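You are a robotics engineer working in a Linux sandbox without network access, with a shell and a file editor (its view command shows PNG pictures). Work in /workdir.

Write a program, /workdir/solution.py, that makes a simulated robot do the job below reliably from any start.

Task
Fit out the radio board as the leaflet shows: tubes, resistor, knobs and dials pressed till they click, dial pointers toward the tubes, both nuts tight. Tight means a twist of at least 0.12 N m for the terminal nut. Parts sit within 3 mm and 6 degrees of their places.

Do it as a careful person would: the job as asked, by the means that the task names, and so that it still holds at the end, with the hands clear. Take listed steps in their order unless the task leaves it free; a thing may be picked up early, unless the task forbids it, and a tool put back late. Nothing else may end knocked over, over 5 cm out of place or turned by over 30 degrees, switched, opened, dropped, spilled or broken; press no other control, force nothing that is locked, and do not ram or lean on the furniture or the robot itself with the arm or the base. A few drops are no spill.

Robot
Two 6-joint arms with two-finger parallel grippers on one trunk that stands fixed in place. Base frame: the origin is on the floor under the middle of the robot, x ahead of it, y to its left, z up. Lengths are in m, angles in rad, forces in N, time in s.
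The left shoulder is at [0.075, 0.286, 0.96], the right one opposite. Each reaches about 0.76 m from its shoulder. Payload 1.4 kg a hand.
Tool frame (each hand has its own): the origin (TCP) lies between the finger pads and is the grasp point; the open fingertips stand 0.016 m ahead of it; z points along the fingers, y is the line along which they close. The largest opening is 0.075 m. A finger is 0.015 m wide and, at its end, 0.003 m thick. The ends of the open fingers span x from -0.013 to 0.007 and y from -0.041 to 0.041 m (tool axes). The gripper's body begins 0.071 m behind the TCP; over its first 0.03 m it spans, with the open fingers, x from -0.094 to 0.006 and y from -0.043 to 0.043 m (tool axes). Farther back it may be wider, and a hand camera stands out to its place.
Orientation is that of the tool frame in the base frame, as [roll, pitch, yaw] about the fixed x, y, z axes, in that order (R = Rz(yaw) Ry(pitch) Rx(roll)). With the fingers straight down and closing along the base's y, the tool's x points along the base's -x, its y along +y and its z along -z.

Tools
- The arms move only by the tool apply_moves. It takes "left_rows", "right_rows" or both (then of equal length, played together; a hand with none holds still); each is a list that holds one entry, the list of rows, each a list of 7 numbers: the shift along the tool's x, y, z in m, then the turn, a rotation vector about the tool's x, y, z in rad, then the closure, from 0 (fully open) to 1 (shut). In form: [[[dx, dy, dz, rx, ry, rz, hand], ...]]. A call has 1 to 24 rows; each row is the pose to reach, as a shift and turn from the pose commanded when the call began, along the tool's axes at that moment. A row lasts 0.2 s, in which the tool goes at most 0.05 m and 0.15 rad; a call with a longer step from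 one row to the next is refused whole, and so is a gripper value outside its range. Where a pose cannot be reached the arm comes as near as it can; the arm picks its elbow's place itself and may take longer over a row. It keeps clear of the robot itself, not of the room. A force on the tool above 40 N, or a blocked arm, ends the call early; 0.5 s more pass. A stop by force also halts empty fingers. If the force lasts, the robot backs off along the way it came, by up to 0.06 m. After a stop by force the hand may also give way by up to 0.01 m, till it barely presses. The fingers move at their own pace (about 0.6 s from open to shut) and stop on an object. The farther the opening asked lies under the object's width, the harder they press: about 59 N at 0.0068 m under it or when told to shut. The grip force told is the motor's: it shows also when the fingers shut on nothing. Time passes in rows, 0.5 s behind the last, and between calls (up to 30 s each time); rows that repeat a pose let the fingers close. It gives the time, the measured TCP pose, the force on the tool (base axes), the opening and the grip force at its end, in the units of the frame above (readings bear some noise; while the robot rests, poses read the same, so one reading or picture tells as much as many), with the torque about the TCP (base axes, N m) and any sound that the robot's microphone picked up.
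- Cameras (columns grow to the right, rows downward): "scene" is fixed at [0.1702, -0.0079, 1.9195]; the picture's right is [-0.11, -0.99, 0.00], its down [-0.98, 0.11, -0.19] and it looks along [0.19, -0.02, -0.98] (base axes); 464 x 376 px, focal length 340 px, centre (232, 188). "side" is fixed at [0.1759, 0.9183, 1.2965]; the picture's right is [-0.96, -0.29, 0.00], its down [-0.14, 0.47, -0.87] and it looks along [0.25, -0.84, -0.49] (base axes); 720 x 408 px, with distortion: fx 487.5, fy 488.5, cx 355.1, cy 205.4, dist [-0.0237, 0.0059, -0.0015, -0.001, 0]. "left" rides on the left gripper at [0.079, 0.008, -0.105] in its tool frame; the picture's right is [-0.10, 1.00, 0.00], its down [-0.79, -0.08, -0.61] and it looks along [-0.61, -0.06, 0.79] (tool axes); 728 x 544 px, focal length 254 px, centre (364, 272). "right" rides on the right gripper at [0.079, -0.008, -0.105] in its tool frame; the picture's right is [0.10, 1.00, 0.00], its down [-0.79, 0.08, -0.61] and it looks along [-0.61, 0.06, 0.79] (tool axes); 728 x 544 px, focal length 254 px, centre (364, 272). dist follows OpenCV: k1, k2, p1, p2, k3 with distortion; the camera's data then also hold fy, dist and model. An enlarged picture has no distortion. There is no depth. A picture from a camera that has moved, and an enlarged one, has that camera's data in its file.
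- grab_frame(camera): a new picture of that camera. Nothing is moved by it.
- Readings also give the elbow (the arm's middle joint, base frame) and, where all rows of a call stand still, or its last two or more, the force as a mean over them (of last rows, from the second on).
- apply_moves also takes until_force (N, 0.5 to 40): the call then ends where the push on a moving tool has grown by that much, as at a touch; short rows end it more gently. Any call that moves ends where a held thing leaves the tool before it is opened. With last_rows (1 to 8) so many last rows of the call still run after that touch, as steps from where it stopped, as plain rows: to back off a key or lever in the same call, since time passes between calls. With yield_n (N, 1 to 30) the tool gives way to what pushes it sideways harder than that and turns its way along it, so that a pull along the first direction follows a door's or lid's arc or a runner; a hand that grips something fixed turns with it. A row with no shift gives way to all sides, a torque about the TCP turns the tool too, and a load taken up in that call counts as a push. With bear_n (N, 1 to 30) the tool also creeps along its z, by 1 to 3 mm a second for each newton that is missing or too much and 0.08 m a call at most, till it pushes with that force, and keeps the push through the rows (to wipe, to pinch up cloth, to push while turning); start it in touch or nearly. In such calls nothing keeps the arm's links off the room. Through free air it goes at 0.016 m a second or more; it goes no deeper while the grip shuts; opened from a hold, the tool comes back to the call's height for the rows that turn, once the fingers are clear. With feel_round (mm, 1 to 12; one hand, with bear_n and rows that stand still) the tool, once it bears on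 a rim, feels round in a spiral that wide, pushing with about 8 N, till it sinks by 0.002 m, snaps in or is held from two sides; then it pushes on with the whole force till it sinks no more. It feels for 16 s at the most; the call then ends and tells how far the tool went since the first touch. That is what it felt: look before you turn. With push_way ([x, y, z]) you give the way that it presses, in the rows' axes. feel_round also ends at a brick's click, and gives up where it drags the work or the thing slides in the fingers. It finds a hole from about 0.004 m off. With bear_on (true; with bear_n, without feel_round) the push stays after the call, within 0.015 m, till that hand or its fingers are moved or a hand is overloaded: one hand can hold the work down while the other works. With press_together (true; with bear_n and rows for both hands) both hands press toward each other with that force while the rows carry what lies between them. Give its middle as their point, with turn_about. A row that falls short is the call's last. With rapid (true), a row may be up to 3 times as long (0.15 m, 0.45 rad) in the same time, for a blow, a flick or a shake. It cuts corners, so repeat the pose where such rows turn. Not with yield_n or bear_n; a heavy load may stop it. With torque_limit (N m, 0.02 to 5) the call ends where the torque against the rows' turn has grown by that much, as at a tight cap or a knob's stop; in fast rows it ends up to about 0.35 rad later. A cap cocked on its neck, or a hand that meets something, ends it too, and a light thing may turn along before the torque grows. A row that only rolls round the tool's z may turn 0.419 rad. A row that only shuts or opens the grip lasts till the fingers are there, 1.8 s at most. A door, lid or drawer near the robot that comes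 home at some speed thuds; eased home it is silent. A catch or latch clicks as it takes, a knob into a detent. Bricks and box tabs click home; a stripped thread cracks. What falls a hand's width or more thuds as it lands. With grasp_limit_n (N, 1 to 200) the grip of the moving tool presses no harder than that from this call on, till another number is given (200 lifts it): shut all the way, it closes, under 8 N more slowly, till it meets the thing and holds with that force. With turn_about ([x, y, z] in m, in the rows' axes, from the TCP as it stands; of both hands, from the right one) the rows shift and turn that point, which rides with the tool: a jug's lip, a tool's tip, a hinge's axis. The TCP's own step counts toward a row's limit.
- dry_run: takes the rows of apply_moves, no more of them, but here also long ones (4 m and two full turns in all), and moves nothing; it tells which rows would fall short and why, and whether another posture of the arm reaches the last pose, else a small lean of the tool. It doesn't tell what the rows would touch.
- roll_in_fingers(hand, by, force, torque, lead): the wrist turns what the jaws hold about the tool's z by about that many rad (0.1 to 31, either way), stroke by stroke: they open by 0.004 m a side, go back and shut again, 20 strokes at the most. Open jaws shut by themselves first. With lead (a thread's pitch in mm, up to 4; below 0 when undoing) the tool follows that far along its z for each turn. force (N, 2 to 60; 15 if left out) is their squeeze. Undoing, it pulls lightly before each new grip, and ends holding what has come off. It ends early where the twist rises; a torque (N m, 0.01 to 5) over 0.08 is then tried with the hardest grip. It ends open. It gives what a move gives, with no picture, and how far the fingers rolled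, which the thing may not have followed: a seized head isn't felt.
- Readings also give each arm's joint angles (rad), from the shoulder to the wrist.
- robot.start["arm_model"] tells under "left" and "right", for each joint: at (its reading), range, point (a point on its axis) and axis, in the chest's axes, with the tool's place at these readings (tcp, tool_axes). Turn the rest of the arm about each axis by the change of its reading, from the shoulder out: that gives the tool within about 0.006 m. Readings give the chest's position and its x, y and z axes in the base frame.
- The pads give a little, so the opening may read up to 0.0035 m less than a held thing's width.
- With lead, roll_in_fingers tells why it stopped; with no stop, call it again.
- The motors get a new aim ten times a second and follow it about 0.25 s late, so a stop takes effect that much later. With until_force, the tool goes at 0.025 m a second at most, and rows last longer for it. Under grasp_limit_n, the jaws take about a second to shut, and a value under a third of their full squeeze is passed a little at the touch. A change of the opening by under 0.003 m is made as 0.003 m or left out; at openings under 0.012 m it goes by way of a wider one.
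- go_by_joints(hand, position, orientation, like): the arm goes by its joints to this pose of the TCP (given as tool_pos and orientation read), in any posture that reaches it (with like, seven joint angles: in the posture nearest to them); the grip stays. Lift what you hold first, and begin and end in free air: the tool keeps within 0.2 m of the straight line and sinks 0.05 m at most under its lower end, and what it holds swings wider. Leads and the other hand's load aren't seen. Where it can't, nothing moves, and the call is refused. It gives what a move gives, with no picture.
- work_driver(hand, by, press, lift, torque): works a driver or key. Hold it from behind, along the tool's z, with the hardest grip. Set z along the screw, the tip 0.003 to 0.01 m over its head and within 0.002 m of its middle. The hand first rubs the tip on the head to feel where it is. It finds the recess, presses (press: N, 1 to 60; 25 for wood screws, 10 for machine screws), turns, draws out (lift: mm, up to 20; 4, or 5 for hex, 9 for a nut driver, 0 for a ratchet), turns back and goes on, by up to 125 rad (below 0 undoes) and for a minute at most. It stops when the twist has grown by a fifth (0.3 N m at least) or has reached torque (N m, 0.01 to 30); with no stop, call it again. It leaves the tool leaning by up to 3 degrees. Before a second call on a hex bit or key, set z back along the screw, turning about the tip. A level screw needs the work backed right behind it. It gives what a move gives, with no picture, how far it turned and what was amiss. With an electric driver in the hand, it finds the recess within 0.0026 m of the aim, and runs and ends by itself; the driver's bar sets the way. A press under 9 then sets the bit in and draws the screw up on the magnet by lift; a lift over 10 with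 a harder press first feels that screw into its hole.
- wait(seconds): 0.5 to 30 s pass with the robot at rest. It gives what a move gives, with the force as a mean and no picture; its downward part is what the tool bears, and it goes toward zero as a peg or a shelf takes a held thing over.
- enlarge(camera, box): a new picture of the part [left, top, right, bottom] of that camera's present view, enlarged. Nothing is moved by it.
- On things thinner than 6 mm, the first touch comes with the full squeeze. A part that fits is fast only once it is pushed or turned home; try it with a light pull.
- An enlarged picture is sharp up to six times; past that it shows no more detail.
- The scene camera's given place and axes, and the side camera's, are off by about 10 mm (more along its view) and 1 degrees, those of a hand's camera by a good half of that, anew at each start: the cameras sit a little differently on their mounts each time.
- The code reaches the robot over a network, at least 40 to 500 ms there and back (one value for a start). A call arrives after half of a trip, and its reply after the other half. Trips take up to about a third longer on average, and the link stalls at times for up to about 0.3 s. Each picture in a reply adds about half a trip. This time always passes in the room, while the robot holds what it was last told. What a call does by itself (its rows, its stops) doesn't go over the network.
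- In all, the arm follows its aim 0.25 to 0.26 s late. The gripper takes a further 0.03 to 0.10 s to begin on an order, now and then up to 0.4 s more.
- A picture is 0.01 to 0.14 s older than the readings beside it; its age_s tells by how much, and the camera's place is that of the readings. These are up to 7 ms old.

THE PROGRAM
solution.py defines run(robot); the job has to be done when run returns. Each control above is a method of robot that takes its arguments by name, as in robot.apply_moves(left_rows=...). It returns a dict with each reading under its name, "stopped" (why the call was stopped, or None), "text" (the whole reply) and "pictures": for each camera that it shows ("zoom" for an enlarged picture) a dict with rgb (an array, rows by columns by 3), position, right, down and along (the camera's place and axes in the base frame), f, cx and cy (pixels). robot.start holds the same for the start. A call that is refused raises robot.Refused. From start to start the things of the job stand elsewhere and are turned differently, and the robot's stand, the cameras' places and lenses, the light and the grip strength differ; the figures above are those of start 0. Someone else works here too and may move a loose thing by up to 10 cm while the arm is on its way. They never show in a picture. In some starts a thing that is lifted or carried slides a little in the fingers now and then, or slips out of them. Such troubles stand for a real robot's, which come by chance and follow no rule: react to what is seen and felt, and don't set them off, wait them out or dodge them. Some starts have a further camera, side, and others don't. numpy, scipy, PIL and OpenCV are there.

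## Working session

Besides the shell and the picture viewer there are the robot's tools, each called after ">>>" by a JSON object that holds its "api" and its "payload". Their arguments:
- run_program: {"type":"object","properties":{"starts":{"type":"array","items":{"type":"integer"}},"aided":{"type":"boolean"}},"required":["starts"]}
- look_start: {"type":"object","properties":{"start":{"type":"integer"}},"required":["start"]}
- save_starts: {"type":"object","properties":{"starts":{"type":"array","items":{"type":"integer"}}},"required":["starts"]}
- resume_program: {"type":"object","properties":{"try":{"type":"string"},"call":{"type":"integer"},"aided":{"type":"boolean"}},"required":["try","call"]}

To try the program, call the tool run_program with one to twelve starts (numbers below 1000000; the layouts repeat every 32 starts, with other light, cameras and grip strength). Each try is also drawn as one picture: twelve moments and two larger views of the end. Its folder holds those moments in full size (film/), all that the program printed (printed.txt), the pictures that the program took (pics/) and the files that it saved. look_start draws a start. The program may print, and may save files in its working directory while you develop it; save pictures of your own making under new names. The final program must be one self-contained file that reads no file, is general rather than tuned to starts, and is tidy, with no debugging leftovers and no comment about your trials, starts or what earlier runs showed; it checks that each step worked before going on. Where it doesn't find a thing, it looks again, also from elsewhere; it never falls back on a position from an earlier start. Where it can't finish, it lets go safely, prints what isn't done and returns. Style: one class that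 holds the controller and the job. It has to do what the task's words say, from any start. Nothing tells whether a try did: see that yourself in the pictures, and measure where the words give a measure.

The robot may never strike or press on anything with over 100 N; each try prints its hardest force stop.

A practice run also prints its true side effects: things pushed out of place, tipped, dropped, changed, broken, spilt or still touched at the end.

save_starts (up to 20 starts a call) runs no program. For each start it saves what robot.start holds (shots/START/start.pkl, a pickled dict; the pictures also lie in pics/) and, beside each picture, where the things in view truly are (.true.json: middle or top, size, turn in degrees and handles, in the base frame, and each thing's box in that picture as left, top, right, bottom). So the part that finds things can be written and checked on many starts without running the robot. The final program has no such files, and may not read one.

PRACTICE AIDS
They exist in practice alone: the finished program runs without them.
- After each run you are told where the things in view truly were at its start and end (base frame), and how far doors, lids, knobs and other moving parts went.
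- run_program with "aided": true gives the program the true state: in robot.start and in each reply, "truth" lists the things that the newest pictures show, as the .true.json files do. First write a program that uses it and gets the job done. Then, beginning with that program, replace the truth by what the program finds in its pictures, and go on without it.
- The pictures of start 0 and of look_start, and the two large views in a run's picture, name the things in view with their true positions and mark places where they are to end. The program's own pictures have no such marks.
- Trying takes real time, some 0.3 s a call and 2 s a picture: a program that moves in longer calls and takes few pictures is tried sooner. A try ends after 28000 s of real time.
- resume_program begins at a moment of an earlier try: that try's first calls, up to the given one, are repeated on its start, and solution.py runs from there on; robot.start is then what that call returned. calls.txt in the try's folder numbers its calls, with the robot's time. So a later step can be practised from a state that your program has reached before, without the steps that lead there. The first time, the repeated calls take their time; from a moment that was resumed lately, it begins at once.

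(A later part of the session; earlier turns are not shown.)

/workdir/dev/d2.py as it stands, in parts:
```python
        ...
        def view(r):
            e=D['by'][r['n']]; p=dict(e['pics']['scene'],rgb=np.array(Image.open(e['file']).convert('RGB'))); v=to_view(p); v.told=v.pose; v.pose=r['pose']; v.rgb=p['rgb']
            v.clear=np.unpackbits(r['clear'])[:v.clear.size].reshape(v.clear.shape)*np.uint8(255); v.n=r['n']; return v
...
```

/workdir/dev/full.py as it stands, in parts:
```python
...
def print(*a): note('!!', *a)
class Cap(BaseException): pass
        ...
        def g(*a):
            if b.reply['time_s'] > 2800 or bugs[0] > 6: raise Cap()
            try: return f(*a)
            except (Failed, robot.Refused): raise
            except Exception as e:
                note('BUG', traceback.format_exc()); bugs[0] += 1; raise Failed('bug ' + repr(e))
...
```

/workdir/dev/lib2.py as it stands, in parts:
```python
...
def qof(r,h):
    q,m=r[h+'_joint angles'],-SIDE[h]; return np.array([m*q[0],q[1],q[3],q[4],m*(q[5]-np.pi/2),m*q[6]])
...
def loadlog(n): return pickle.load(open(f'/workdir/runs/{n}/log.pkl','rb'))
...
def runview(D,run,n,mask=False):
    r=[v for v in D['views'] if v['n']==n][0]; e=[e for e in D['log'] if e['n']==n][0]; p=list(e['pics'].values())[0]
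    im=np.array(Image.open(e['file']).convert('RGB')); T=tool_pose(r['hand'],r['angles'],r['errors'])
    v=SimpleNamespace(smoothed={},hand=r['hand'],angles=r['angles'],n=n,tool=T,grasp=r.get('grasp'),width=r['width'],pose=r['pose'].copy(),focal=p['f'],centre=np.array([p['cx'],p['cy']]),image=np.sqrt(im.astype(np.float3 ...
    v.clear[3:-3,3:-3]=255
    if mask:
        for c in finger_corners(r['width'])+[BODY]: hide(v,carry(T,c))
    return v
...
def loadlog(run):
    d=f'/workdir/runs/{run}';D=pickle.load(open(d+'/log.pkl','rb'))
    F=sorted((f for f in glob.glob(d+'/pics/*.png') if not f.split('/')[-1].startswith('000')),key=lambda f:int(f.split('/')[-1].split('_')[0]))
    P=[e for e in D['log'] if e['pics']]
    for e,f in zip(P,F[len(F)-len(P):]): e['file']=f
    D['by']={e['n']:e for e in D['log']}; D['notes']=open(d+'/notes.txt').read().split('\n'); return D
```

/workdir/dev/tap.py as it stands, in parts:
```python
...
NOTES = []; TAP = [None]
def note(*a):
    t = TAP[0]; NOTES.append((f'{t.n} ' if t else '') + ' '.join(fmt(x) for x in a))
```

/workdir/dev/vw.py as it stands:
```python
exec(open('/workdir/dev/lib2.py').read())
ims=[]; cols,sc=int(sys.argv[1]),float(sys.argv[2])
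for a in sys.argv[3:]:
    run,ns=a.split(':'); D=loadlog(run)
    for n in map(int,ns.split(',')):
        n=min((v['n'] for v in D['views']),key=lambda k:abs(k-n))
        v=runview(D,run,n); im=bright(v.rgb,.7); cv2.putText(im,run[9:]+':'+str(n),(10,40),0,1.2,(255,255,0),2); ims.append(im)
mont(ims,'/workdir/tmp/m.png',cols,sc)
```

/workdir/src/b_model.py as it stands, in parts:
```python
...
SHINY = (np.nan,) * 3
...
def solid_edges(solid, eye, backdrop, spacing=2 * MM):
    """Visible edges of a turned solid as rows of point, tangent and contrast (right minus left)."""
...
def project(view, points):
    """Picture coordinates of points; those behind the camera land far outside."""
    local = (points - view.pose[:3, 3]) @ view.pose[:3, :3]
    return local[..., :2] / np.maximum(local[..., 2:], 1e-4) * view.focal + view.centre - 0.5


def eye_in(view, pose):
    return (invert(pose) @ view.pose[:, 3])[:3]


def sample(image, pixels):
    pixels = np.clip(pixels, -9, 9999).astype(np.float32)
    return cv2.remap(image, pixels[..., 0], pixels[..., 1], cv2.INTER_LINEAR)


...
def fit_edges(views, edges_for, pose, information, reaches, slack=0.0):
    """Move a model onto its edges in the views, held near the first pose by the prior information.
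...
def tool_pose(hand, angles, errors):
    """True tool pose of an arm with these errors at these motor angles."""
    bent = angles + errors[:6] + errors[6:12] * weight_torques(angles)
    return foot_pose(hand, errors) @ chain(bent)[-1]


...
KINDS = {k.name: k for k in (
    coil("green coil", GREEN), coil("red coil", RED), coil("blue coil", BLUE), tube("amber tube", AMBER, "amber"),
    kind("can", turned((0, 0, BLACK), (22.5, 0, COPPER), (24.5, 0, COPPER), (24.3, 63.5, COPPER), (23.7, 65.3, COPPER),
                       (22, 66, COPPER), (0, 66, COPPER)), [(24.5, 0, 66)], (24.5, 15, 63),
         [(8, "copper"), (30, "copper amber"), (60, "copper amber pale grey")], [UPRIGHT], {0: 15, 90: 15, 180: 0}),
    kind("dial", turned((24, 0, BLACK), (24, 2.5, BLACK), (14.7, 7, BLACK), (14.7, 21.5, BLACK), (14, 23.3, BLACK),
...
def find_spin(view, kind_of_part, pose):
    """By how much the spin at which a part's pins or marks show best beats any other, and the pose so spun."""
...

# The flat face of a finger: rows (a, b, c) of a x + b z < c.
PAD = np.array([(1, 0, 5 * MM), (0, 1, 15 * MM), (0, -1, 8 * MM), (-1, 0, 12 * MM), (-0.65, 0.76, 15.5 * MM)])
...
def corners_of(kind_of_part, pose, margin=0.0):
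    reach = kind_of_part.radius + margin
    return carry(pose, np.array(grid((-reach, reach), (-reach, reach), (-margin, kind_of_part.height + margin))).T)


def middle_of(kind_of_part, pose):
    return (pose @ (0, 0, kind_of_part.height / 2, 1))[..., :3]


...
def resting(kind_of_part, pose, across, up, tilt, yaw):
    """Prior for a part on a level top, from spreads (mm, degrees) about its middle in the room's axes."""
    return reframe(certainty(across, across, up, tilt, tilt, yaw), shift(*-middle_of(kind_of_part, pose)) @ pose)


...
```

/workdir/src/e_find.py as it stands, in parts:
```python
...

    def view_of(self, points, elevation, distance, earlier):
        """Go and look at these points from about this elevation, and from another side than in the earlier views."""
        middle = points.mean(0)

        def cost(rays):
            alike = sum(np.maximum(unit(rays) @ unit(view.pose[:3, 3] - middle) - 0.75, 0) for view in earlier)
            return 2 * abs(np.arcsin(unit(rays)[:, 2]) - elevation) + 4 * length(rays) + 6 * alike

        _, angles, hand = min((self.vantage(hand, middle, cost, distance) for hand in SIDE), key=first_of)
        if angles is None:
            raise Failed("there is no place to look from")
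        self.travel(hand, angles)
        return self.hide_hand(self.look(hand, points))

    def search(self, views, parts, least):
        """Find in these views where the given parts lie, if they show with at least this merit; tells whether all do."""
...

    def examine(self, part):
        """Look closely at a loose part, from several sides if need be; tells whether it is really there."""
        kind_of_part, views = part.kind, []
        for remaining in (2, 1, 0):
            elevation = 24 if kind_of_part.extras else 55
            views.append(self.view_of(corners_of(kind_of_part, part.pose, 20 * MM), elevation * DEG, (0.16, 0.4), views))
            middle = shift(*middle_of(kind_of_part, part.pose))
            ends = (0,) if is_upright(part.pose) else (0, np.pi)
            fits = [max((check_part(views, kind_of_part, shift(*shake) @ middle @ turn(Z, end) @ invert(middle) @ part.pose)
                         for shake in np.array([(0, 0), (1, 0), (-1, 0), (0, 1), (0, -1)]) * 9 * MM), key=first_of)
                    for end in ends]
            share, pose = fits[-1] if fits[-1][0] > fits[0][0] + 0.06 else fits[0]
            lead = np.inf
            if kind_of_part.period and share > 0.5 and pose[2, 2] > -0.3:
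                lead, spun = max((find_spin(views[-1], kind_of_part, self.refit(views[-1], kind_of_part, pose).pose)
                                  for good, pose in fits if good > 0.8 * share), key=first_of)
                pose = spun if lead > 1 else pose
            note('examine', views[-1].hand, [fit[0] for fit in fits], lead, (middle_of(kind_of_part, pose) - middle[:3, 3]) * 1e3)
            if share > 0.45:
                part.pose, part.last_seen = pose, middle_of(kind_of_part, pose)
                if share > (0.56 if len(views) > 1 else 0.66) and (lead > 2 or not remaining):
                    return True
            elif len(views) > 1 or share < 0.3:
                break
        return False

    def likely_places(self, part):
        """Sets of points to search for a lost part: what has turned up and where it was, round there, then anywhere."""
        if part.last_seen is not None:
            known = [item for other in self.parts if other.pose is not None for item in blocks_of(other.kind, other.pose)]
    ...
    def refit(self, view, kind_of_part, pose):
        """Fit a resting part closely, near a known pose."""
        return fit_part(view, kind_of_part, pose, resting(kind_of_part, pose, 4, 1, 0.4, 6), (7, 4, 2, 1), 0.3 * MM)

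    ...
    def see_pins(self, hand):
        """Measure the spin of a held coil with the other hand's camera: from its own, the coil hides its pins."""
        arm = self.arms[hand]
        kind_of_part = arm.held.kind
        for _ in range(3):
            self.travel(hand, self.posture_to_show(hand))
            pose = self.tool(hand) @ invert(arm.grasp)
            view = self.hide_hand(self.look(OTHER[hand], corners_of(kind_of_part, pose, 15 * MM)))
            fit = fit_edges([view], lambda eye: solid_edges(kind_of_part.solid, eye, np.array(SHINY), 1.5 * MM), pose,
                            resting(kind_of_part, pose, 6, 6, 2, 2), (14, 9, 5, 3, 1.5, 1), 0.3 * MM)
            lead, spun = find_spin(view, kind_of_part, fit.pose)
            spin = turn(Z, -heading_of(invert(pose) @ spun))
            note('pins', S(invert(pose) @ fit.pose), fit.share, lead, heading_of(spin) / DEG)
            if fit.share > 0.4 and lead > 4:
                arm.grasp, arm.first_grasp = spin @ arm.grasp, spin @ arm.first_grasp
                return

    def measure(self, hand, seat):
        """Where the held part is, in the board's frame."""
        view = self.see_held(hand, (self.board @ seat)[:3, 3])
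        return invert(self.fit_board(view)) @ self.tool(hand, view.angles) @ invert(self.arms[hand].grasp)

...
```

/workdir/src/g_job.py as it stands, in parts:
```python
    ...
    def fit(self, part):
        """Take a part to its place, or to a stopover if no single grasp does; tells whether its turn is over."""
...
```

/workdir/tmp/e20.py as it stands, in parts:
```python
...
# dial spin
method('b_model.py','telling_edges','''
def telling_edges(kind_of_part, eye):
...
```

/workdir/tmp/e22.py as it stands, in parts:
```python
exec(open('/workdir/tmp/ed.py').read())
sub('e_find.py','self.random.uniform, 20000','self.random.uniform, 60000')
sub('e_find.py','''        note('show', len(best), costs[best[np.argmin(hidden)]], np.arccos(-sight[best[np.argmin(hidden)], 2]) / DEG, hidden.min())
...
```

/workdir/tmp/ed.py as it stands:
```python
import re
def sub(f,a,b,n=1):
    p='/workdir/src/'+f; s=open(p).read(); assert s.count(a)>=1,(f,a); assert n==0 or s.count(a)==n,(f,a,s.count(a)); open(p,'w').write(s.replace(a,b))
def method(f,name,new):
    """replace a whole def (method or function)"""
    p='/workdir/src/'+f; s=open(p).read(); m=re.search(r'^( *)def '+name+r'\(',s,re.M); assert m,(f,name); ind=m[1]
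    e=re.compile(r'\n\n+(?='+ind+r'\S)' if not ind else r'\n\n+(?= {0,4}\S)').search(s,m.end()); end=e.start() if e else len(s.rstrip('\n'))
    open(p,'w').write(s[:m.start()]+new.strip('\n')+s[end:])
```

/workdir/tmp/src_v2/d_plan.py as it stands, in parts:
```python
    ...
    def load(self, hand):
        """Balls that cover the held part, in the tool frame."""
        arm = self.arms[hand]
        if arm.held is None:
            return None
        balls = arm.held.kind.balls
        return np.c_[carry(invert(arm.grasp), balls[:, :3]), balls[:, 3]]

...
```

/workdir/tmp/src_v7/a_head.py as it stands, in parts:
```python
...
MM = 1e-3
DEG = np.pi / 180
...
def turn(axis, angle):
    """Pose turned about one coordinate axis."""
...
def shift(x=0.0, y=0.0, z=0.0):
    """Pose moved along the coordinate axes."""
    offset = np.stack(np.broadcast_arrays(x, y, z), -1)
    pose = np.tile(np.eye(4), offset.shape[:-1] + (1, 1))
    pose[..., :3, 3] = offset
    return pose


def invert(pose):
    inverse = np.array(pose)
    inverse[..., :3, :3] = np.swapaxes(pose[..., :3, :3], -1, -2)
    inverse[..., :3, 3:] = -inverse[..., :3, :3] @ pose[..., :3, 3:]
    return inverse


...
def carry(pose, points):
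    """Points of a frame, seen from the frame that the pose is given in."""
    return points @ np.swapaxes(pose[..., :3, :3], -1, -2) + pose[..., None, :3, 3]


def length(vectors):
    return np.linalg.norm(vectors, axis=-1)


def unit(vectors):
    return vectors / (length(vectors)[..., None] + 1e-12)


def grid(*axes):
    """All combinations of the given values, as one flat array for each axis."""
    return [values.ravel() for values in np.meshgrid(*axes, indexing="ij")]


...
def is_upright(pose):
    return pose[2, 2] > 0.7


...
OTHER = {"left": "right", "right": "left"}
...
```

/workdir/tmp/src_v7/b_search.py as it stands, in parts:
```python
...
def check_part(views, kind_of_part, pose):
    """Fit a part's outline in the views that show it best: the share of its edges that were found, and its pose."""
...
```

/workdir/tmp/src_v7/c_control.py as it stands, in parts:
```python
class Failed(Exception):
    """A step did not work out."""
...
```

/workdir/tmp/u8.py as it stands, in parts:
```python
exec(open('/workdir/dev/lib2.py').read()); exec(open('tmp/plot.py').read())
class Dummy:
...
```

```bash
cd /workdir && python dev/vw.py 3 0.6 033_start107:595,619,649,651,683,670; cat runs/03[13]_*/notes.txt runs/02[78]_*/notes.txt | grep -c ' pins '; grep ' pins ' runs/03[13]_*/notes.txt runs/02[78]_*/notes.txt | awk '$(NF-1)<8' | cut -c6-120
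```

```text
125
031_start72/notes.txt:414 pins [-1.6 -0.8 -3.6 0.5 0.3 -0.0] 0.77 -0.38 66.00
031_start72/notes.txt:416 pins [-1.4 -0.3 -2.3 0.1 0.1 -0.0] 0.77 0.02 63.00
031_start72/notes.txt:418 pins [-1.3 -0.2 -2.3 0.5 0.1 -0.0] 0.88 0.50 -15.00
031_start82/notes.txt:337 pins [2.9 2.8 -0.2 -0.0 -0.4 -0.0] 0.77 2.41 -54.00
031_start82/notes.txt:339 pins [4.8 2.0 0.5 -0.4 -0.3 -0.0] 0.76 2.71 24.00
031_start82/notes.txt:341 pins [3.9 -0.7 1.8 0.1 -0.3 -0.0] 0.81 -2.24 3.00
033_start100/notes.txt:450 pins [1.9 -1.0 -2.8 -0.3 0.4 -0.0] 0.86 -1.52 -18.00
033_start100/notes.txt:452 pins [1.9 1.3 -4.9 -0.2 0.6 -0.0] 0.78 -3.09 -60.00
033_start100/notes.txt:454 pins [2.0 1.4 -1.7 -0.3 0.4 -0.0] 0.79 -3.05 72.00
033_start107/notes.txt:670 pins [2.2 -0.2 -2.7 0.4 0.2 -0.0] 0.84 -3.23 78.00
033_start107/notes.txt:672 pins [2.3 0.3 -2.8 0.7 0.1 0.0] 0.80 -0.59 66.00
033_start107/notes.txt:674 pins [2.7 1.1 -3.0 0.6 0.3 0.0] 0.75 -0.34 27.00
033_start107/notes.txt:700 pins [0.9 -1.9 -3.4 -0.0 0.6 -0.0] 0.83 -0.73 15.00
033_start107/notes.txt:702 pins [1.2 -2.1 -5.6 -0.1 0.5 -0.0] 0.83 -0.41 0.00
033_start107/notes.txt:704 pins [1.2 -0.4 -6.4 -0.1 0.6 0.0] 0.88 0.90 12.75
033_start113/notes.txt:333 pins [-4.8 2.9 -5.5 -0.5 0.8 0.0] 0.32 1.87 91.61
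028_start40/notes.txt:103 pins [0.2 -0.8 -3.1 0.4 0.7 -0.0] 0.78 -3.99 15.00
028_start40/notes.txt:105 pins [1.7 -1.2 -1.3 1.0 0.5 -0.0] 0.76 -1.49 90.00
028_start40/notes.txt:107 pins [1.1 -0.0 -2.9 0.7 0.9 -0.0] 0.71 -3.25 -15.01
```

View /workdir/tmp/m.png

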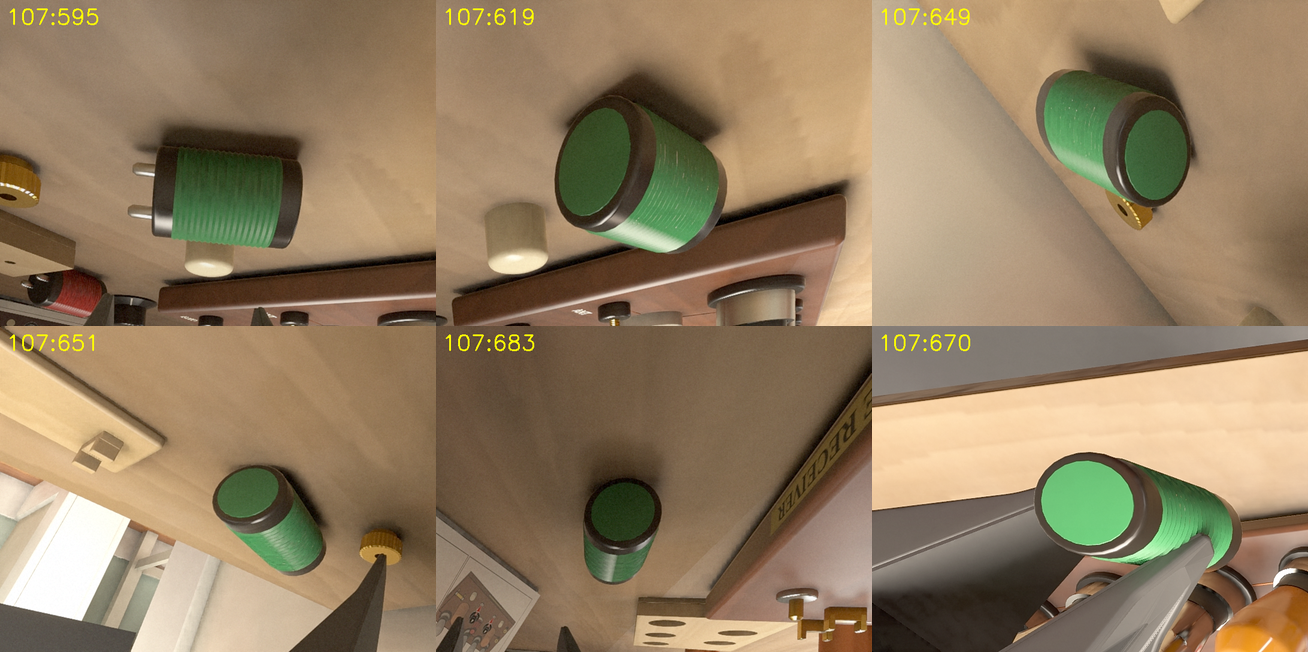

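```bash
cd /workdir && cat > tmp/u9.py <<'EOF'
import glob,re
rows=[]
for d in sorted(glob.glob('/workdir/runs/02[78]_*')+glob.glob('/workdir/runs/03[13]_*')):
    try: L=open(d+'/notes.txt').read().split('\n')
    except: continue
    last=None
    for l in L:
        m=re.search(r'examine \w+ \((.*?)\) (\S+)',l)
        if m: last=(len(m[1].split()),float(m[2]))
        if ' pins ' in l and last:
            w=l.split()
            if float(w[-2])>8: rows.append((last[0],last[1],abs(float(w[-1]))))
            last=None
for n in (1,2):
    for lo,hi in ((-9,1),(1,2),(2,4),(4,8),(8,99)):
        print(n,lo,hi,sorted(round(r[2]) for r in rows if r[0]==n and lo<r[1]<=hi))
EOF
python tmp/u9.py
cat > tmp/e23.py <<'EOF'
exec(open('/workdir/tmp/ed.py').read())
sub('b_model.py','''# The flat face of a finger''','''END_FOR_END = shift(z=65 * MM) @ turn(X, np.pi)


def is_reversed(view, kind_of_part, pose):
    """Tells whether a coil shows the other end than this pose has it: its top has the winding's colour, its foot is black."""
    eye, colour = eye_in(view, pose), np.log(kind_of_part.solid.colours[-1])
    top = eye[2] > 32 * MM
    face = np.array(grid((-2, 0, 2), (-2, 0, 2), (56 if top else 9,))).T * MM
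    if abs(unit(eye - face[4])[2]) < 0.25:
        return False
    angle, z = grid(np.arctan2(eye[1], eye[0]) + np.linspace(-0.8, 0.8, 9), (22, 32, 42))
    winding = np.c_[15 * np.cos(angle), 15 * np.sin(angle), z] * MM
    on_face, on_winding = (np.log(sample(view.image, project(view, carry(pose, points))[None])[0] + 1e-3) @ (colour - colour.mean())
                           for points in (face, winding))
    ratio = np.median(on_face) / max(np.percentile(on_winding, 70), 0.02)
    note('face', top, ratio, np.percentile(on_winding, 70))
    return ratio < 0.3 if top else ratio > 0.55


# The flat face of a finger''')
EOF
python tmp/e23.py
cat > tmp/u10.py <<'EOF'
exec(open('/workdir/dev/lib2.py').read())
import re
out={}
for d in sorted(glob.glob('/workdir/runs/03[13]_*')):
    run=d.split('/')[-1]; D=loadlog(run); name=None
    for l in D['notes']:
        m=re.search(r'== \d+ \((\w+ coil)\)',l)
        if ' == ' in l: name=m[1] if m else None
        if ' pins ' in l and name:
            n=int(l.split()[0]); w=l.replace('[',' ').replace(']',' ').split(); step=np.array(w[2:8],float)*np.repeat([MM,DEG],3); lead=float(w[-2])
            try: v=runview(D,run,n)
            except Exception as e: continue
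            h=OTHER[v.hand]; g=[u for u in D['views'] if u['n']<n and u['hand']==h][-1]
            pose=tool_pose(h,qof(D['by'][n-1]['reply'],h),g['errors'])@invert(g['grasp'])
            k=KINDS[name]; fit=fit_edges([v],lambda eye: solid_edges(k.solid,eye,np.array(SHINY),1.5*MM),pose,resting(k,pose,6,6,2,2),(14,9,5,3,1.5,1),.3*MM)
            NOTES.clear(); r=is_reversed(v,k,fit.pose); out.setdefault((name,lead>4),[]).append(' '.join(NOTES[0].split()[2:]) if NOTES else '-')
for k,v in out.items(): print(k,sorted(v))
EOF
python tmp/u10.py
```

```text
1 -9 1 [0, 2, 3, 21, 51, 88]
1 1 2 [0, 3]
1 2 4 [0, 0, 0, 0, 0, 0, 0, 0, 0, 0, 0, 0, 0, 1, 1, 1, 1, 1, 2, 2, 3, 3, 3, 3, 3, 3, 3, 3, 6, 6, 6, 6, 7, 8, 15, 21, 22, 33]
1 4 8 [0, 0, 0, 0, 0, 0, 0, 0, 0, 0, 1, 1, 1, 1, 1, 1, 2, 2, 3, 3, 3, 3, 3, 3, 3, 3, 3, 3, 4, 5, 6]
1 8 99 []
2 -9 1 []
2 1 2 [32]
2 2 4 [0, 2, 73]
2 4 8 [0, 1, 6]
2 8 99 [0, 0, 0, 0, 0, 1, 1, 1, 1, 2, 2, 3, 3, 3, 3, 3, 3, 3, 3, 6, 6]
('green coil', True) ['-0.00 0.09', '-0.01 0.09', '-0.01 0.10', '-0.05 0.09', '-0.05 0.09', '-0.07 0.08', '-0.08 0.09', '-0.08 0.10', '-0.10 0.11', '-0.13 0.09', '-0.14 0.11', '-0.20 0.08', '0.00 0.10', '0.01 0.08', '0.02 0.07', '0.02 0.08', '0.02 0.09', '0.02 0.11', '0.03 0.10', '0.04 0.11', '0.04 0.13', '0.05 0.07', '0.05 0.09', '0.05 0.10', '0.05 0.11', '0.06 0.07', '0.06 0.10', '0.07 0.01', '0.07 0.10', '0.09 0.05', '0.09 0.10', '0.10 0.10', '0.16 0.04']
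('red coil', True) ['0.07 0.19', '0.11 0.20', '0.14 0.22', '0.15 0.32', '0.16 0.33', '0.16 0.35', '0.19 0.45', '0.20 0.48', '0.21 0.29', '0.22 0.26', '0.23 0.32', '0.27 0.22', '0.30 0.15', '0.30 0.35', '0.32 0.36', '0.33 0.28', '0.36 0.23', '0.36 0.25', '0.37 0.38', '0.38 0.24', '0.38 0.29', '0.38 0.40', '0.42 0.19', '0.45 0.24', '0.46 0.17', '0.50 0.31', '0.51 0.14', '0.62 0.21', '0.69 0.16', '0.77 0.25', '0.84 0.07', '0.89 0.17', '1.06 0.18', '1.09 0.05', '1.26 0.06', '2.96 0.05']
('blue coil', True) ['-0.10 0.16', '-0.21 0.05', '-0.21 0.09', '-0.22 0.17', '-0.27 0.14', '-0.28 0.15', '-0.29 0.12', '-0.35 0.15', '-0.36 0.14', '-0.44 0.12', '-0.46 0.13', '-0.48 0.13', '-0.57 0.10', '-0.62 0.13', '-0.64 0.16', '-0.65 0.09', '-0.67 0.10', '-0.67 0.16', '-0.72 0.12', '-0.98 0.10', '-1.04 0.09', '-1.79 0.04', '-2.55 0.04', '-4.64 -0.06']
('red coil', False) ['0.77 0.34', '0.84 0.48', '0.90 0.41']
('green coil', False) ['0.11 0.09', '0.81 0.12', '0.88 0.12', '0.95 0.11', '0.96 0.10', '1.00 0.10', '1.01 0.11', '1.07 0.10', '1.08 0.09', '1.09 0.10', '1.09 0.10', '1.10 0.11', '1.24 0.09']
```

```bash
cd /workdir && cat > tmp/e24.py <<'EOF'
exec(open('/workdir/tmp/ed.py').read())
method('b_model.py','is_reversed','''
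def is_reversed(view, coil_kind, pose):
    """Tells whether a coil shows the other end than this pose has it: its top is coloured, its foot is all black."""
    eye, hue = eye_in(view, pose), np.log(coil_kind.solid.colours[-1]) - np.log(coil_kind.solid.colours[-1]).mean()
    top = eye[2] > 32 * MM
    radius, angle = grid((3, 13.3), np.arange(16) * np.pi / 8)
    face = np.c_[radius * np.cos(angle), radius * np.sin(angle), np.full_like(angle, 56 if top else 9)] * MM
    middle, rim = np.log(sample(view.image, project(view, carry(pose, face)).reshape(2, -1, 2)) + 1e-3) @ hue / (hue @ hue)
    tinted = np.median(middle) - np.percentile(rim, 25)
    note('face', top, tinted, abs(unit(eye - face.mean(0))[2]))
    return abs(unit(eye - face.mean(0))[2]) > 0.25 and (tinted < 0.25 if top else tinted > 0.45)
''')
EOF
python tmp/e24.py; sed -i "s/' '.join(NOTES\[0\].split()\[2:\])/NOTES[0].split()[2]/" tmp/u10.py; python tmp/u10.py | sed "s/'//g"
cat > tmp/u11.py <<'EOF'
exec(open('/workdir/dev/lib2.py').read())
import re
out={}
for d in sorted(glob.glob('/workdir/runs/03[13]_*')):
    run=d.split('/')[-1]; D=loadlog(run); idx=None
    cks={int(f.split('_')[-1][:-4]):f for f in glob.glob(d+'/ck_*.pkl')}
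    for l in D['notes']:
        m=re.search(r'(\d+) == (\d+) \((\w+ coil)\)',l)
        if ' == ' in l: idx=m and (int(m[1]),int(m[2]),m[3])
        if ' examine ' in l and idx:
            st=pickle.load(open(cks[max(k for k in cks if k<=idx[0])],'rb')); pose=st['parts'][idx[1]].pose; k=KINDS[idx[2]]; name=idx[2]; idx=None
            if pose is None: continue
            v=runview(D,run,int(l.split()[0])); sh,p=check_part([v],k,pose)
            if sh>.6: NOTES.clear(); is_reversed(v,k,p); w=NOTES[0].split(); out.setdefault((name,w[1],is_upright(p)),[]).append(w[2]+('' if float(w[3])>.25 else '?'))
for k,v in out.items(): print(k,' '.join(sorted(v)))
EOF
python tmp/u11.py
```

```text
(green coil, True) [-0.01, -0.04, 0.00, 0.00, 0.01, 0.01, 0.01, 0.01, 0.01, 0.01, 0.02, 0.02, 0.02, 0.03, 0.03, 0.03, 0.03, 0.03, 0.04, 0.04, 0.04, 0.04, 0.05, 0.05, 0.05, 0.05, 0.06, 0.06, 0.07, 0.07, 0.08, 0.08, 0.08]
(red coil, True) [-0.00, -0.01, -0.01, -0.01, -0.01, -0.02, -0.03, -0.03, -0.04, -0.04, -0.04, -0.04, -0.04, -0.05, -0.05, -0.06, -0.07, -0.07, -0.14, 0.00, 0.00, 0.01, 0.01, 0.01, 0.01, 0.04, 0.04, 0.06, 0.06, 0.07, 0.07, 0.09, 0.12, 0.12, 0.13, 0.16]
(blue coil, True) [0.01, 0.06, 0.06, 0.09, 0.09, 0.09, 0.09, 0.09, 0.10, 0.11, 0.11, 0.12, 0.13, 0.13, 0.13, 0.14, 0.14, 0.15, 0.16, 0.17, 0.17, 0.25, 0.27, 0.59]
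(red coil, False) [0.49, 0.75, 0.81]
(green coil, False) [0.02, 0.73, 0.77, 0.78, 0.78, 0.79, 0.79, 0.81, 0.83, 0.84, 0.87, 0.92, 0.98]
('green coil', 'True', np.True_) 0.30 0.39? 0.41 0.41? 0.42 0.44? 0.47 0.47 0.49 0.50 0.50? 0.50? 0.51 0.51? 0.52? 0.53? 0.54? 0.55? 0.55? 0.56 0.57? 0.68? 0.74
('red coil', 'True', np.True_) 0.17 0.18 0.29? 0.34? 0.41? 0.41? 0.46? 0.49 0.49? 0.54? 0.54? 0.55? 0.56 0.56 0.62? 0.63 0.64 0.65? 0.69?
('blue coil', 'True', np.True_) 0.49 0.53? 0.56? 0.60 0.61 0.61? 0.65 0.65? 0.66? 0.69? 0.71? 0.73? 0.75? 0.75? 0.77? 0.78 0.83 0.89 0.90 0.90? 0.91 0.91?
('red coil', 'True', np.False_) 0.66
('red coil', 'False', np.False_) -0.01? 0.01? 0.07?
```

```bash
cd /workdir && cat > tmp/e25.py <<'EOF'
exec(open('/workdir/tmp/ed.py').read())
sub('b_model.py','(tinted < 0.25 if top else tinted > 0.45)','(tinted < 0.12 if top else tinted > 0.42)')
sub('b_model.py','''    note('face', top, tinted, abs(unit(eye - face.mean(0))[2]))
''','')
sub('e_find.py','''    def view_of(self, points, elevation, distance, earlier):
        """Go and look at these points from about this elevation, and from another side than in the earlier views."""''','''    def view_of(self, points, elevation, distance, earlier, shunned=np.zeros(3)):
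        """Go and look at these points from about this elevation, not from a shunned side nor as in the earlier views."""''')
sub('e_find.py','''            return 2 * abs(np.arcsin(unit(rays)[:, 2]) - elevation) + 4 * length(rays) + 6 * alike''','''            return (2 * abs(np.arcsin(unit(rays)[:, 2]) - elevation) + 4 * length(rays) + 6 * alike
                    + 3 * np.maximum(unit(rays) @ shunned, 0))''')
method('e_find.py','examine','''
    def examine(self, part):
        """Look closely at a loose part, from several sides if need be; tells whether it is really there."""
        kind_of_part, views, surest = part.kind, [], 1.0
        for remaining in (2, 1, 0):
            # A coil's pins show from low down, and not from its top end.
            elevation, shunned = (24, part.pose[:3, 2] * (1, 1, 0)) if kind_of_part.extras else (55, np.zeros(3))
            views.append(self.view_of(corners_of(kind_of_part, part.pose, 20 * MM), elevation * DEG, (0.16, 0.4), views, shunned))
            middle = shift(*middle_of(kind_of_part, part.pose))
            fits = [max((check_part(views, kind_of_part, shift(*shake) @ middle @ turn(Z, end) @ invert(middle) @ part.pose)
                         for shake in np.array([(0, 0), (1, 0), (-1, 0), (0, 1), (0, -1)]) * 9 * MM), key=first_of)
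                    for end in ((0,) if is_upright(part.pose) else (0, np.pi))]
            if kind_of_part.extras:
                fits = [fit for fit in fits if not any(is_reversed(view, kind_of_part, fit[1]) for view in views)] or fits
            share, pose = fits[-1] if fits[-1][0] > fits[0][0] + 0.06 else fits[0]
            spins = kind_of_part.period and pose[2, 2] > -0.3
            if spins and share > 0.5:
                lead, spun = max((find_spin(views[-1], kind_of_part, self.refit(views[-1], kind_of_part, near).pose)
                                  for good, near in fits if good > 0.8 * share), key=first_of)
                surest, pose = (lead, spun) if lead > surest else (surest, pose)
            note('examine', views[-1].hand, [fit[0] for fit in fits], surest, (middle_of(kind_of_part, pose) - middle[:3, 3]) * 1e3, pose[:3, 2] @ part.pose[:3, 2])
            if share > 0.45:
                part.pose, part.last_seen = pose, middle_of(kind_of_part, pose)
                if share > (0.56 if len(views) > 1 else 0.66) and (surest > 3 or not spins or not remaining):
                    return True
            elif len(views) > 1 or share < 0.3:
                break
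        return False
''')
sub('e_find.py','''                arm.grasp, arm.first_grasp = spin @ arm.grasp, spin @ arm.first_grasp
                return
''','''                arm.grasp, arm.first_grasp = spin @ arm.grasp, spin @ arm.first_grasp
                return
            if fit.share > 0.4 and is_reversed(view, kind_of_part, fit.pose):
                arm.grasp, arm.first_grasp = END_FOR_END @ arm.grasp, END_FOR_END @ arm.first_grasp
                raise Failed("it is held the wrong way round")
        raise Failed("its pins do not show")
''')
EOF
python tmp/e25.py; python dev/nts.py 033_start99 290 342 'held|board|  see'; python dev/nts.py 033_start107 250 306 'held|board|  see'
```

```text
290  align [-0.7 -0.6 -0.3] [0.3 -0.0 0.0]
293  probe [-0.1 -0.4 13.0] (1.70 -1.50 3.60) (None None)
296  align [0.3 0.0 1.3] [0.3 0.2 -0.0]
299  probe [1.5 1.5 9.9] (-0.90 2.30 3.60) (None None)
302  align [1.1 0.6 1.4] [0.1 0.3 -0.0]
304  align [-0.3 0.5 -0.7] [-0.0 -0.0 -0.0]
307  probe [0.4 0.5 12.5] (0.90 -2.40 2.70) (None None)
310  align [-1.6 0.4 -1.8] [-0.2 -0.1 -0.0]
312  align [0.3 0.3 -0.4] [0.0 -0.2 0.0]
315  probe [-1.0 -1.4 13.9] (0.40 -1.80 4.60) (None None)
318  align [1.1 -0.5 -0.5] [0.4 -0.3 0.0]
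320  align [-0.7 -0.1 -1.5] [-0.3 0.0 0.0]
323  probe [-2.8 -2.4 15.5] (1.30 -2.50 4.40) (None None)
326  align [-3.3 -1.5 2.3] [-0.4 -0.0 -0.0]
328  align [0.1 -0.4 -1.9] [-0.0 0.2 0.0]
331  probe [0.1 -0.3 11.0] (-0.60 0.20 2.50) (None None)
334  align [-1.5 -1.4 -0.9] [0.1 0.2 -0.0]
336  align [-0.8 -0.0 0.3] [-0.1 0.1 0.0]
339  probe [2.7 2.6 11.7] (0.80 -1.60 4.20) (None None)
340 !! silvered tube: it does not go into its place
341 destination 0.03
250  probe [-2.1 -0.8 10.6] (-1.40 -1.80 -1.20) (None None)
253  align [-1.8 0.5 0.8] [0.1 0.3 -0.0]
255  align [-0.8 -0.3 -0.6] [0.3 0.1 -0.0]
258  probe [-0.9 -0.3 11.3] (1.50 -2.00 3.20) (None None)
261  align [0.1 -0.6 -0.9] [0.1 -0.0 0.0]
264  probe [0.2 -0.2 13.4] (3.80 -3.80 1.30) (None None)
267  align [-0.2 -0.5 -0.4] [0.3 0.0 -0.0]
270  probe [-1.4 -0.6 11.2] (-1.00 -2.50 -1.20) (None None)
273  align [1.5 -4.1 0.3] [0.0 -0.1 0.0]
275  align [0.3 1.1 -1.9] [-0.0 0.1 0.0]
277  align [-0.9 1.5 0.4] [0.3 -0.1 0.0]
279  align [-1.4 -0.3 1.3] [-0.2 0.2 0.0]
281  align [-0.4 0.8 0.8] [0.2 -0.0 0.0]
284  probe [0.2 0.8 13.0] (1.00 -4.50 1.50) (None None)
287  align [1.0 2.5 -0.2] [0.1 -0.3 0.0]
289  align [-1.2 -0.1 0.9] [0.1 0.3 -0.0]
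291  align [0.1 -0.9 -1.9] [0.1 -0.0 0.0]
294  probe [-0.5 -0.3 12.7] (-3.00 1.60 2.80) (None None)
297  align [-0.5 -3.0 -2.1] [0.1 -0.2 0.0]
299  align [0.2 1.1 0.5] [0.0 0.1 -0.0]
301  align [0.9 -0.2 -0.3] [-0.2 -0.1 -0.0]
304  probe [1.8 1.8 14.9] (-1.20 2.70 3.00) (None None)
305 !! silvered tube: it does not go into its place
306 destination 0.26
```

```bash
cd /workdir && cat > tmp/u12.py <<'EOF'
import glob,re,collections
H=collections.defaultdict(list); seqs=collections.defaultdict(list)
for d in sorted(glob.glob('/workdir/runs/03[13]_*')):
    L=open(d+'/notes.txt').read().split('\n'); name=''; cur=None
    for l in L:
        if ' == ' in l: name=[w for w in ('coil','tube','can','resistor','nut','knob','dial') if w in l]; name=name[0] if name else ''
        if ' insert ' in l: cur=[d[-7:].replace('art','')+':'+l.split()[0],' '.join(l.split()[3:8:2])]; seqs[name].append(cur)
        m=re.search(r'probe \[(\S+) (\S+) (\S+)\]',l)
        if m: H[name].append(float(m[3])); cur.append(m[3])
for k,v in H.items():
    c=collections.Counter(round(x) for x in v); print(k,len(seqs[k]),len(v),' '.join(f'{z}:{c[z]}' for z in sorted(c)))
for k in seqs:
    for s in seqs[k]:
        if len(s)>5: print(k,s[0],'|',s[1],'|',*s[2:])
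EOF
python tmp/u12.py
```

```text
tube 127 183 -2:1 2:25 3:12 4:14 5:17 6:21 7:6 8:15 9:10 10:13 11:5 12:9 13:11 14:17 15:2 16:4 18:1
coil 72 125 0:8 1:32 2:15 3:10 4:3 5:2 8:2 9:36 10:15 11:2
can 44 52 -4:2 -3:2 -2:6 -1:17 0:10 1:6 2:4 4:1 5:1 6:2 7:1
resistor 22 26 2:3 3:10 4:9 5:2 6:2
nut 36 42 -2:2 -1:2 0:16 1:15 2:1 5:2 6:4
knob 34 36 0:3 1:4 2:3 3:3 4:5 5:5 6:8 7:3 9:2
dial 33 40 0:5 1:8 2:9 3:2 4:4 5:4 6:1 9:1 10:4 11:2
tube st67:239 | 55 -29 55 | 10.4 13.2 13.1 12.8 13.1 9.2
tube st77:358 | 55 -47 55 | 8.2 14.0 13.9 12.0 13.9 10.2 17.7
tube st80:106 | 60 20 60 | 9.6 14.2 14.2 14.1 14.1 14.1 8.5
tube st81:220 | 46 23 -46 | 16.1 15.6 14.4 16.0 13.8
tube t107:241 | 61 -63 61 | 10.6 11.3 13.4 11.2 13.0 12.7 14.9
tube t112:112 | 64 -57 64 | 10.1 9.7 12.2 11.6 13.2 12.9 8.9
tube st98:306 | 59 -48 59 | 14.2 12.5 14.2 14.1 14.2 5.4
tube st99:279 | 53 -30 53 | 13.0 9.9 12.5 13.9 15.5 11.0 11.7
coil st64:324 | 47 55 47 | 9.3 7.9 9.2 9.4 9.3 9.3 8.8
coil st71:399 | 35 -50 35 | 9.6 9.6 9.8 9.6 1.0
coil st77:611 | 46 12 46 | 9.2 9.2 9.2 9.0 0.7
coil st82:461 | 43 -24 43 | 9.4 9.3 8.2 9.4 9.4 9.4 9.4
can st77:771 | 47 -12 47 | 0.7 2.3 5.8 5.7 6.8 1.5 4.7
dial t103:882 | 43 -43 43 | 10.5 10.5 10.4 10.5 10.7 2.0
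```

```bash
cd /workdir && cat > tmp/u13.py <<'EOF'
import glob,re,collections,pickle,numpy as np
R=collections.defaultdict(list)
E=dict(tube=9.5,coil=5.9,knob=7.2,dial=7.2,nut=2.9,can=6.6)
for d in sorted(glob.glob('/workdir/runs/03[13]_*')):
    L=open(d+'/notes.txt').read().split('\n'); name=''; cur=None
    yaw=pickle.load(open(sorted(glob.glob(d+'/ck_*'))[0],'rb'))['board_history'][-1][2]
    for l in L:
        if ' == ' in l: name=[w for w in ('coil','tube','can','resistor','nut','knob','dial') if w in l]; name=name[0] if name else ''
        if ' insert ' in l: w=l.split(); lean,h,cam=float(w[3]),np.radians(float(w[5])),float(w[7]); k=0
        m=re.search(r'probe \[(\S+) (\S+) (\S+)\]',l)
        if m and name in E:
            k+=1
            if float(m[3])<E[name]:
                c=(float(m[1])+1j*float(m[2]))*np.exp(1j*(yaw-h)); R[name].append((cam,k,c.real,c.imag))
for n,v in R.items():
    v=np.array(v)
    for lo,hi in ((-90,0),(0,30),(30,45),(45,55),(55,90)):
        s=v[(v[:,0]>lo)&(v[:,0]<=hi)]
        if len(s): print(n,lo,hi,len(s),'probes %.1f'%s[:,1].mean(),'along %.1f±%.1f across %.1f±%.1f'%(s[:,2].mean(),s[:,2].std(),s[:,3].mean(),s[:,3].std()), [f'{a:.1f},{b:.1f}' for _,k,a,b in s if k>2])
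EOF
python tmp/u13.py
```

```text
tube -90 0 13 probes 1.2 along -1.2±0.7 across -0.2±1.2 ['-2.8,1.4']
tube 0 30 7 probes 1.0 along 0.1±0.6 across 0.1±0.6 []
tube 30 45 5 probes 1.0 along 0.5±0.5 across -0.4±0.3 []
tube 45 55 6 probes 1.8 along 2.7±4.9 across 0.2±0.5 ['3.9,0.2']
tube 55 90 90 probes 1.3 along 0.3±0.9 across 0.1±0.4 ['2.1,0.2', '0.3,-0.0', '-0.9,0.1', '2.4,-0.2']
coil -90 0 4 probes 1.2 along 1.2±0.6 across -0.5±0.3 []
coil 0 30 6 probes 1.2 along -2.1±0.4 across -0.0±0.4 []
coil 30 45 32 probes 1.7 along -2.1±0.4 across -0.4±0.5 ['-1.4,-0.9', '-1.5,-0.5', '-2.1,-0.9', '-1.8,-0.3']
coil 45 55 19 probes 1.8 along -2.0±0.5 across -0.1±0.6 ['-2.4,-0.8', '-1.7,-0.8']
coil 55 90 9 probes 1.1 along -2.4±0.4 across -0.2±0.6 []
can -90 0 4 probes 1.0 along -0.4±0.5 across 0.5±0.8 []
can 0 30 4 probes 1.0 along 0.5±0.4 across 0.1±0.2 []
can 30 45 26 probes 1.0 along 0.3±0.4 across 0.2±0.4 []
can 45 55 16 probes 2.2 along 1.2±0.6 across 0.0±0.6 ['1.1,0.1', '1.7,-1.6', '2.0,0.3', '1.9,-0.6']
can 55 90 1 probes 1.0 along 1.2±0.0 across 0.2±0.0 []
nut -90 0 4 probes 1.0 along -0.2±0.3 across 0.7±0.1 []
nut 0 30 7 probes 1.0 along 0.1±0.7 across 0.0±0.2 []
nut 30 45 23 probes 1.3 along -0.2±0.6 across 0.3±0.4 ['-1.2,1.0']
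nut 45 55 2 probes 1.0 along -0.5±0.5 across 0.2±0.1 []
knob -90 0 3 probes 1.0 along -0.5±0.4 across -0.5±0.0 []
knob 0 30 2 probes 1.0 along 0.6±0.2 across 0.6±0.0 []
knob 30 45 26 probes 1.1 along -0.1±0.6 across 0.1±0.3 []
knob 45 55 2 probes 1.0 along -0.8±0.6 across -0.2±0.1 []
dial -90 0 4 probes 1.0 along -0.2±0.2 across -0.2±0.3 []
dial 0 30 17 probes 1.1 along 0.4±1.0 across 0.2±0.4 []
dial 30 45 10 probes 1.6 along -0.4±0.9 across -0.0±0.4 ['1.8,-0.1']
dial 45 55 2 probes 1.0 along -0.5±0.9 across 0.4±0.2 []
```

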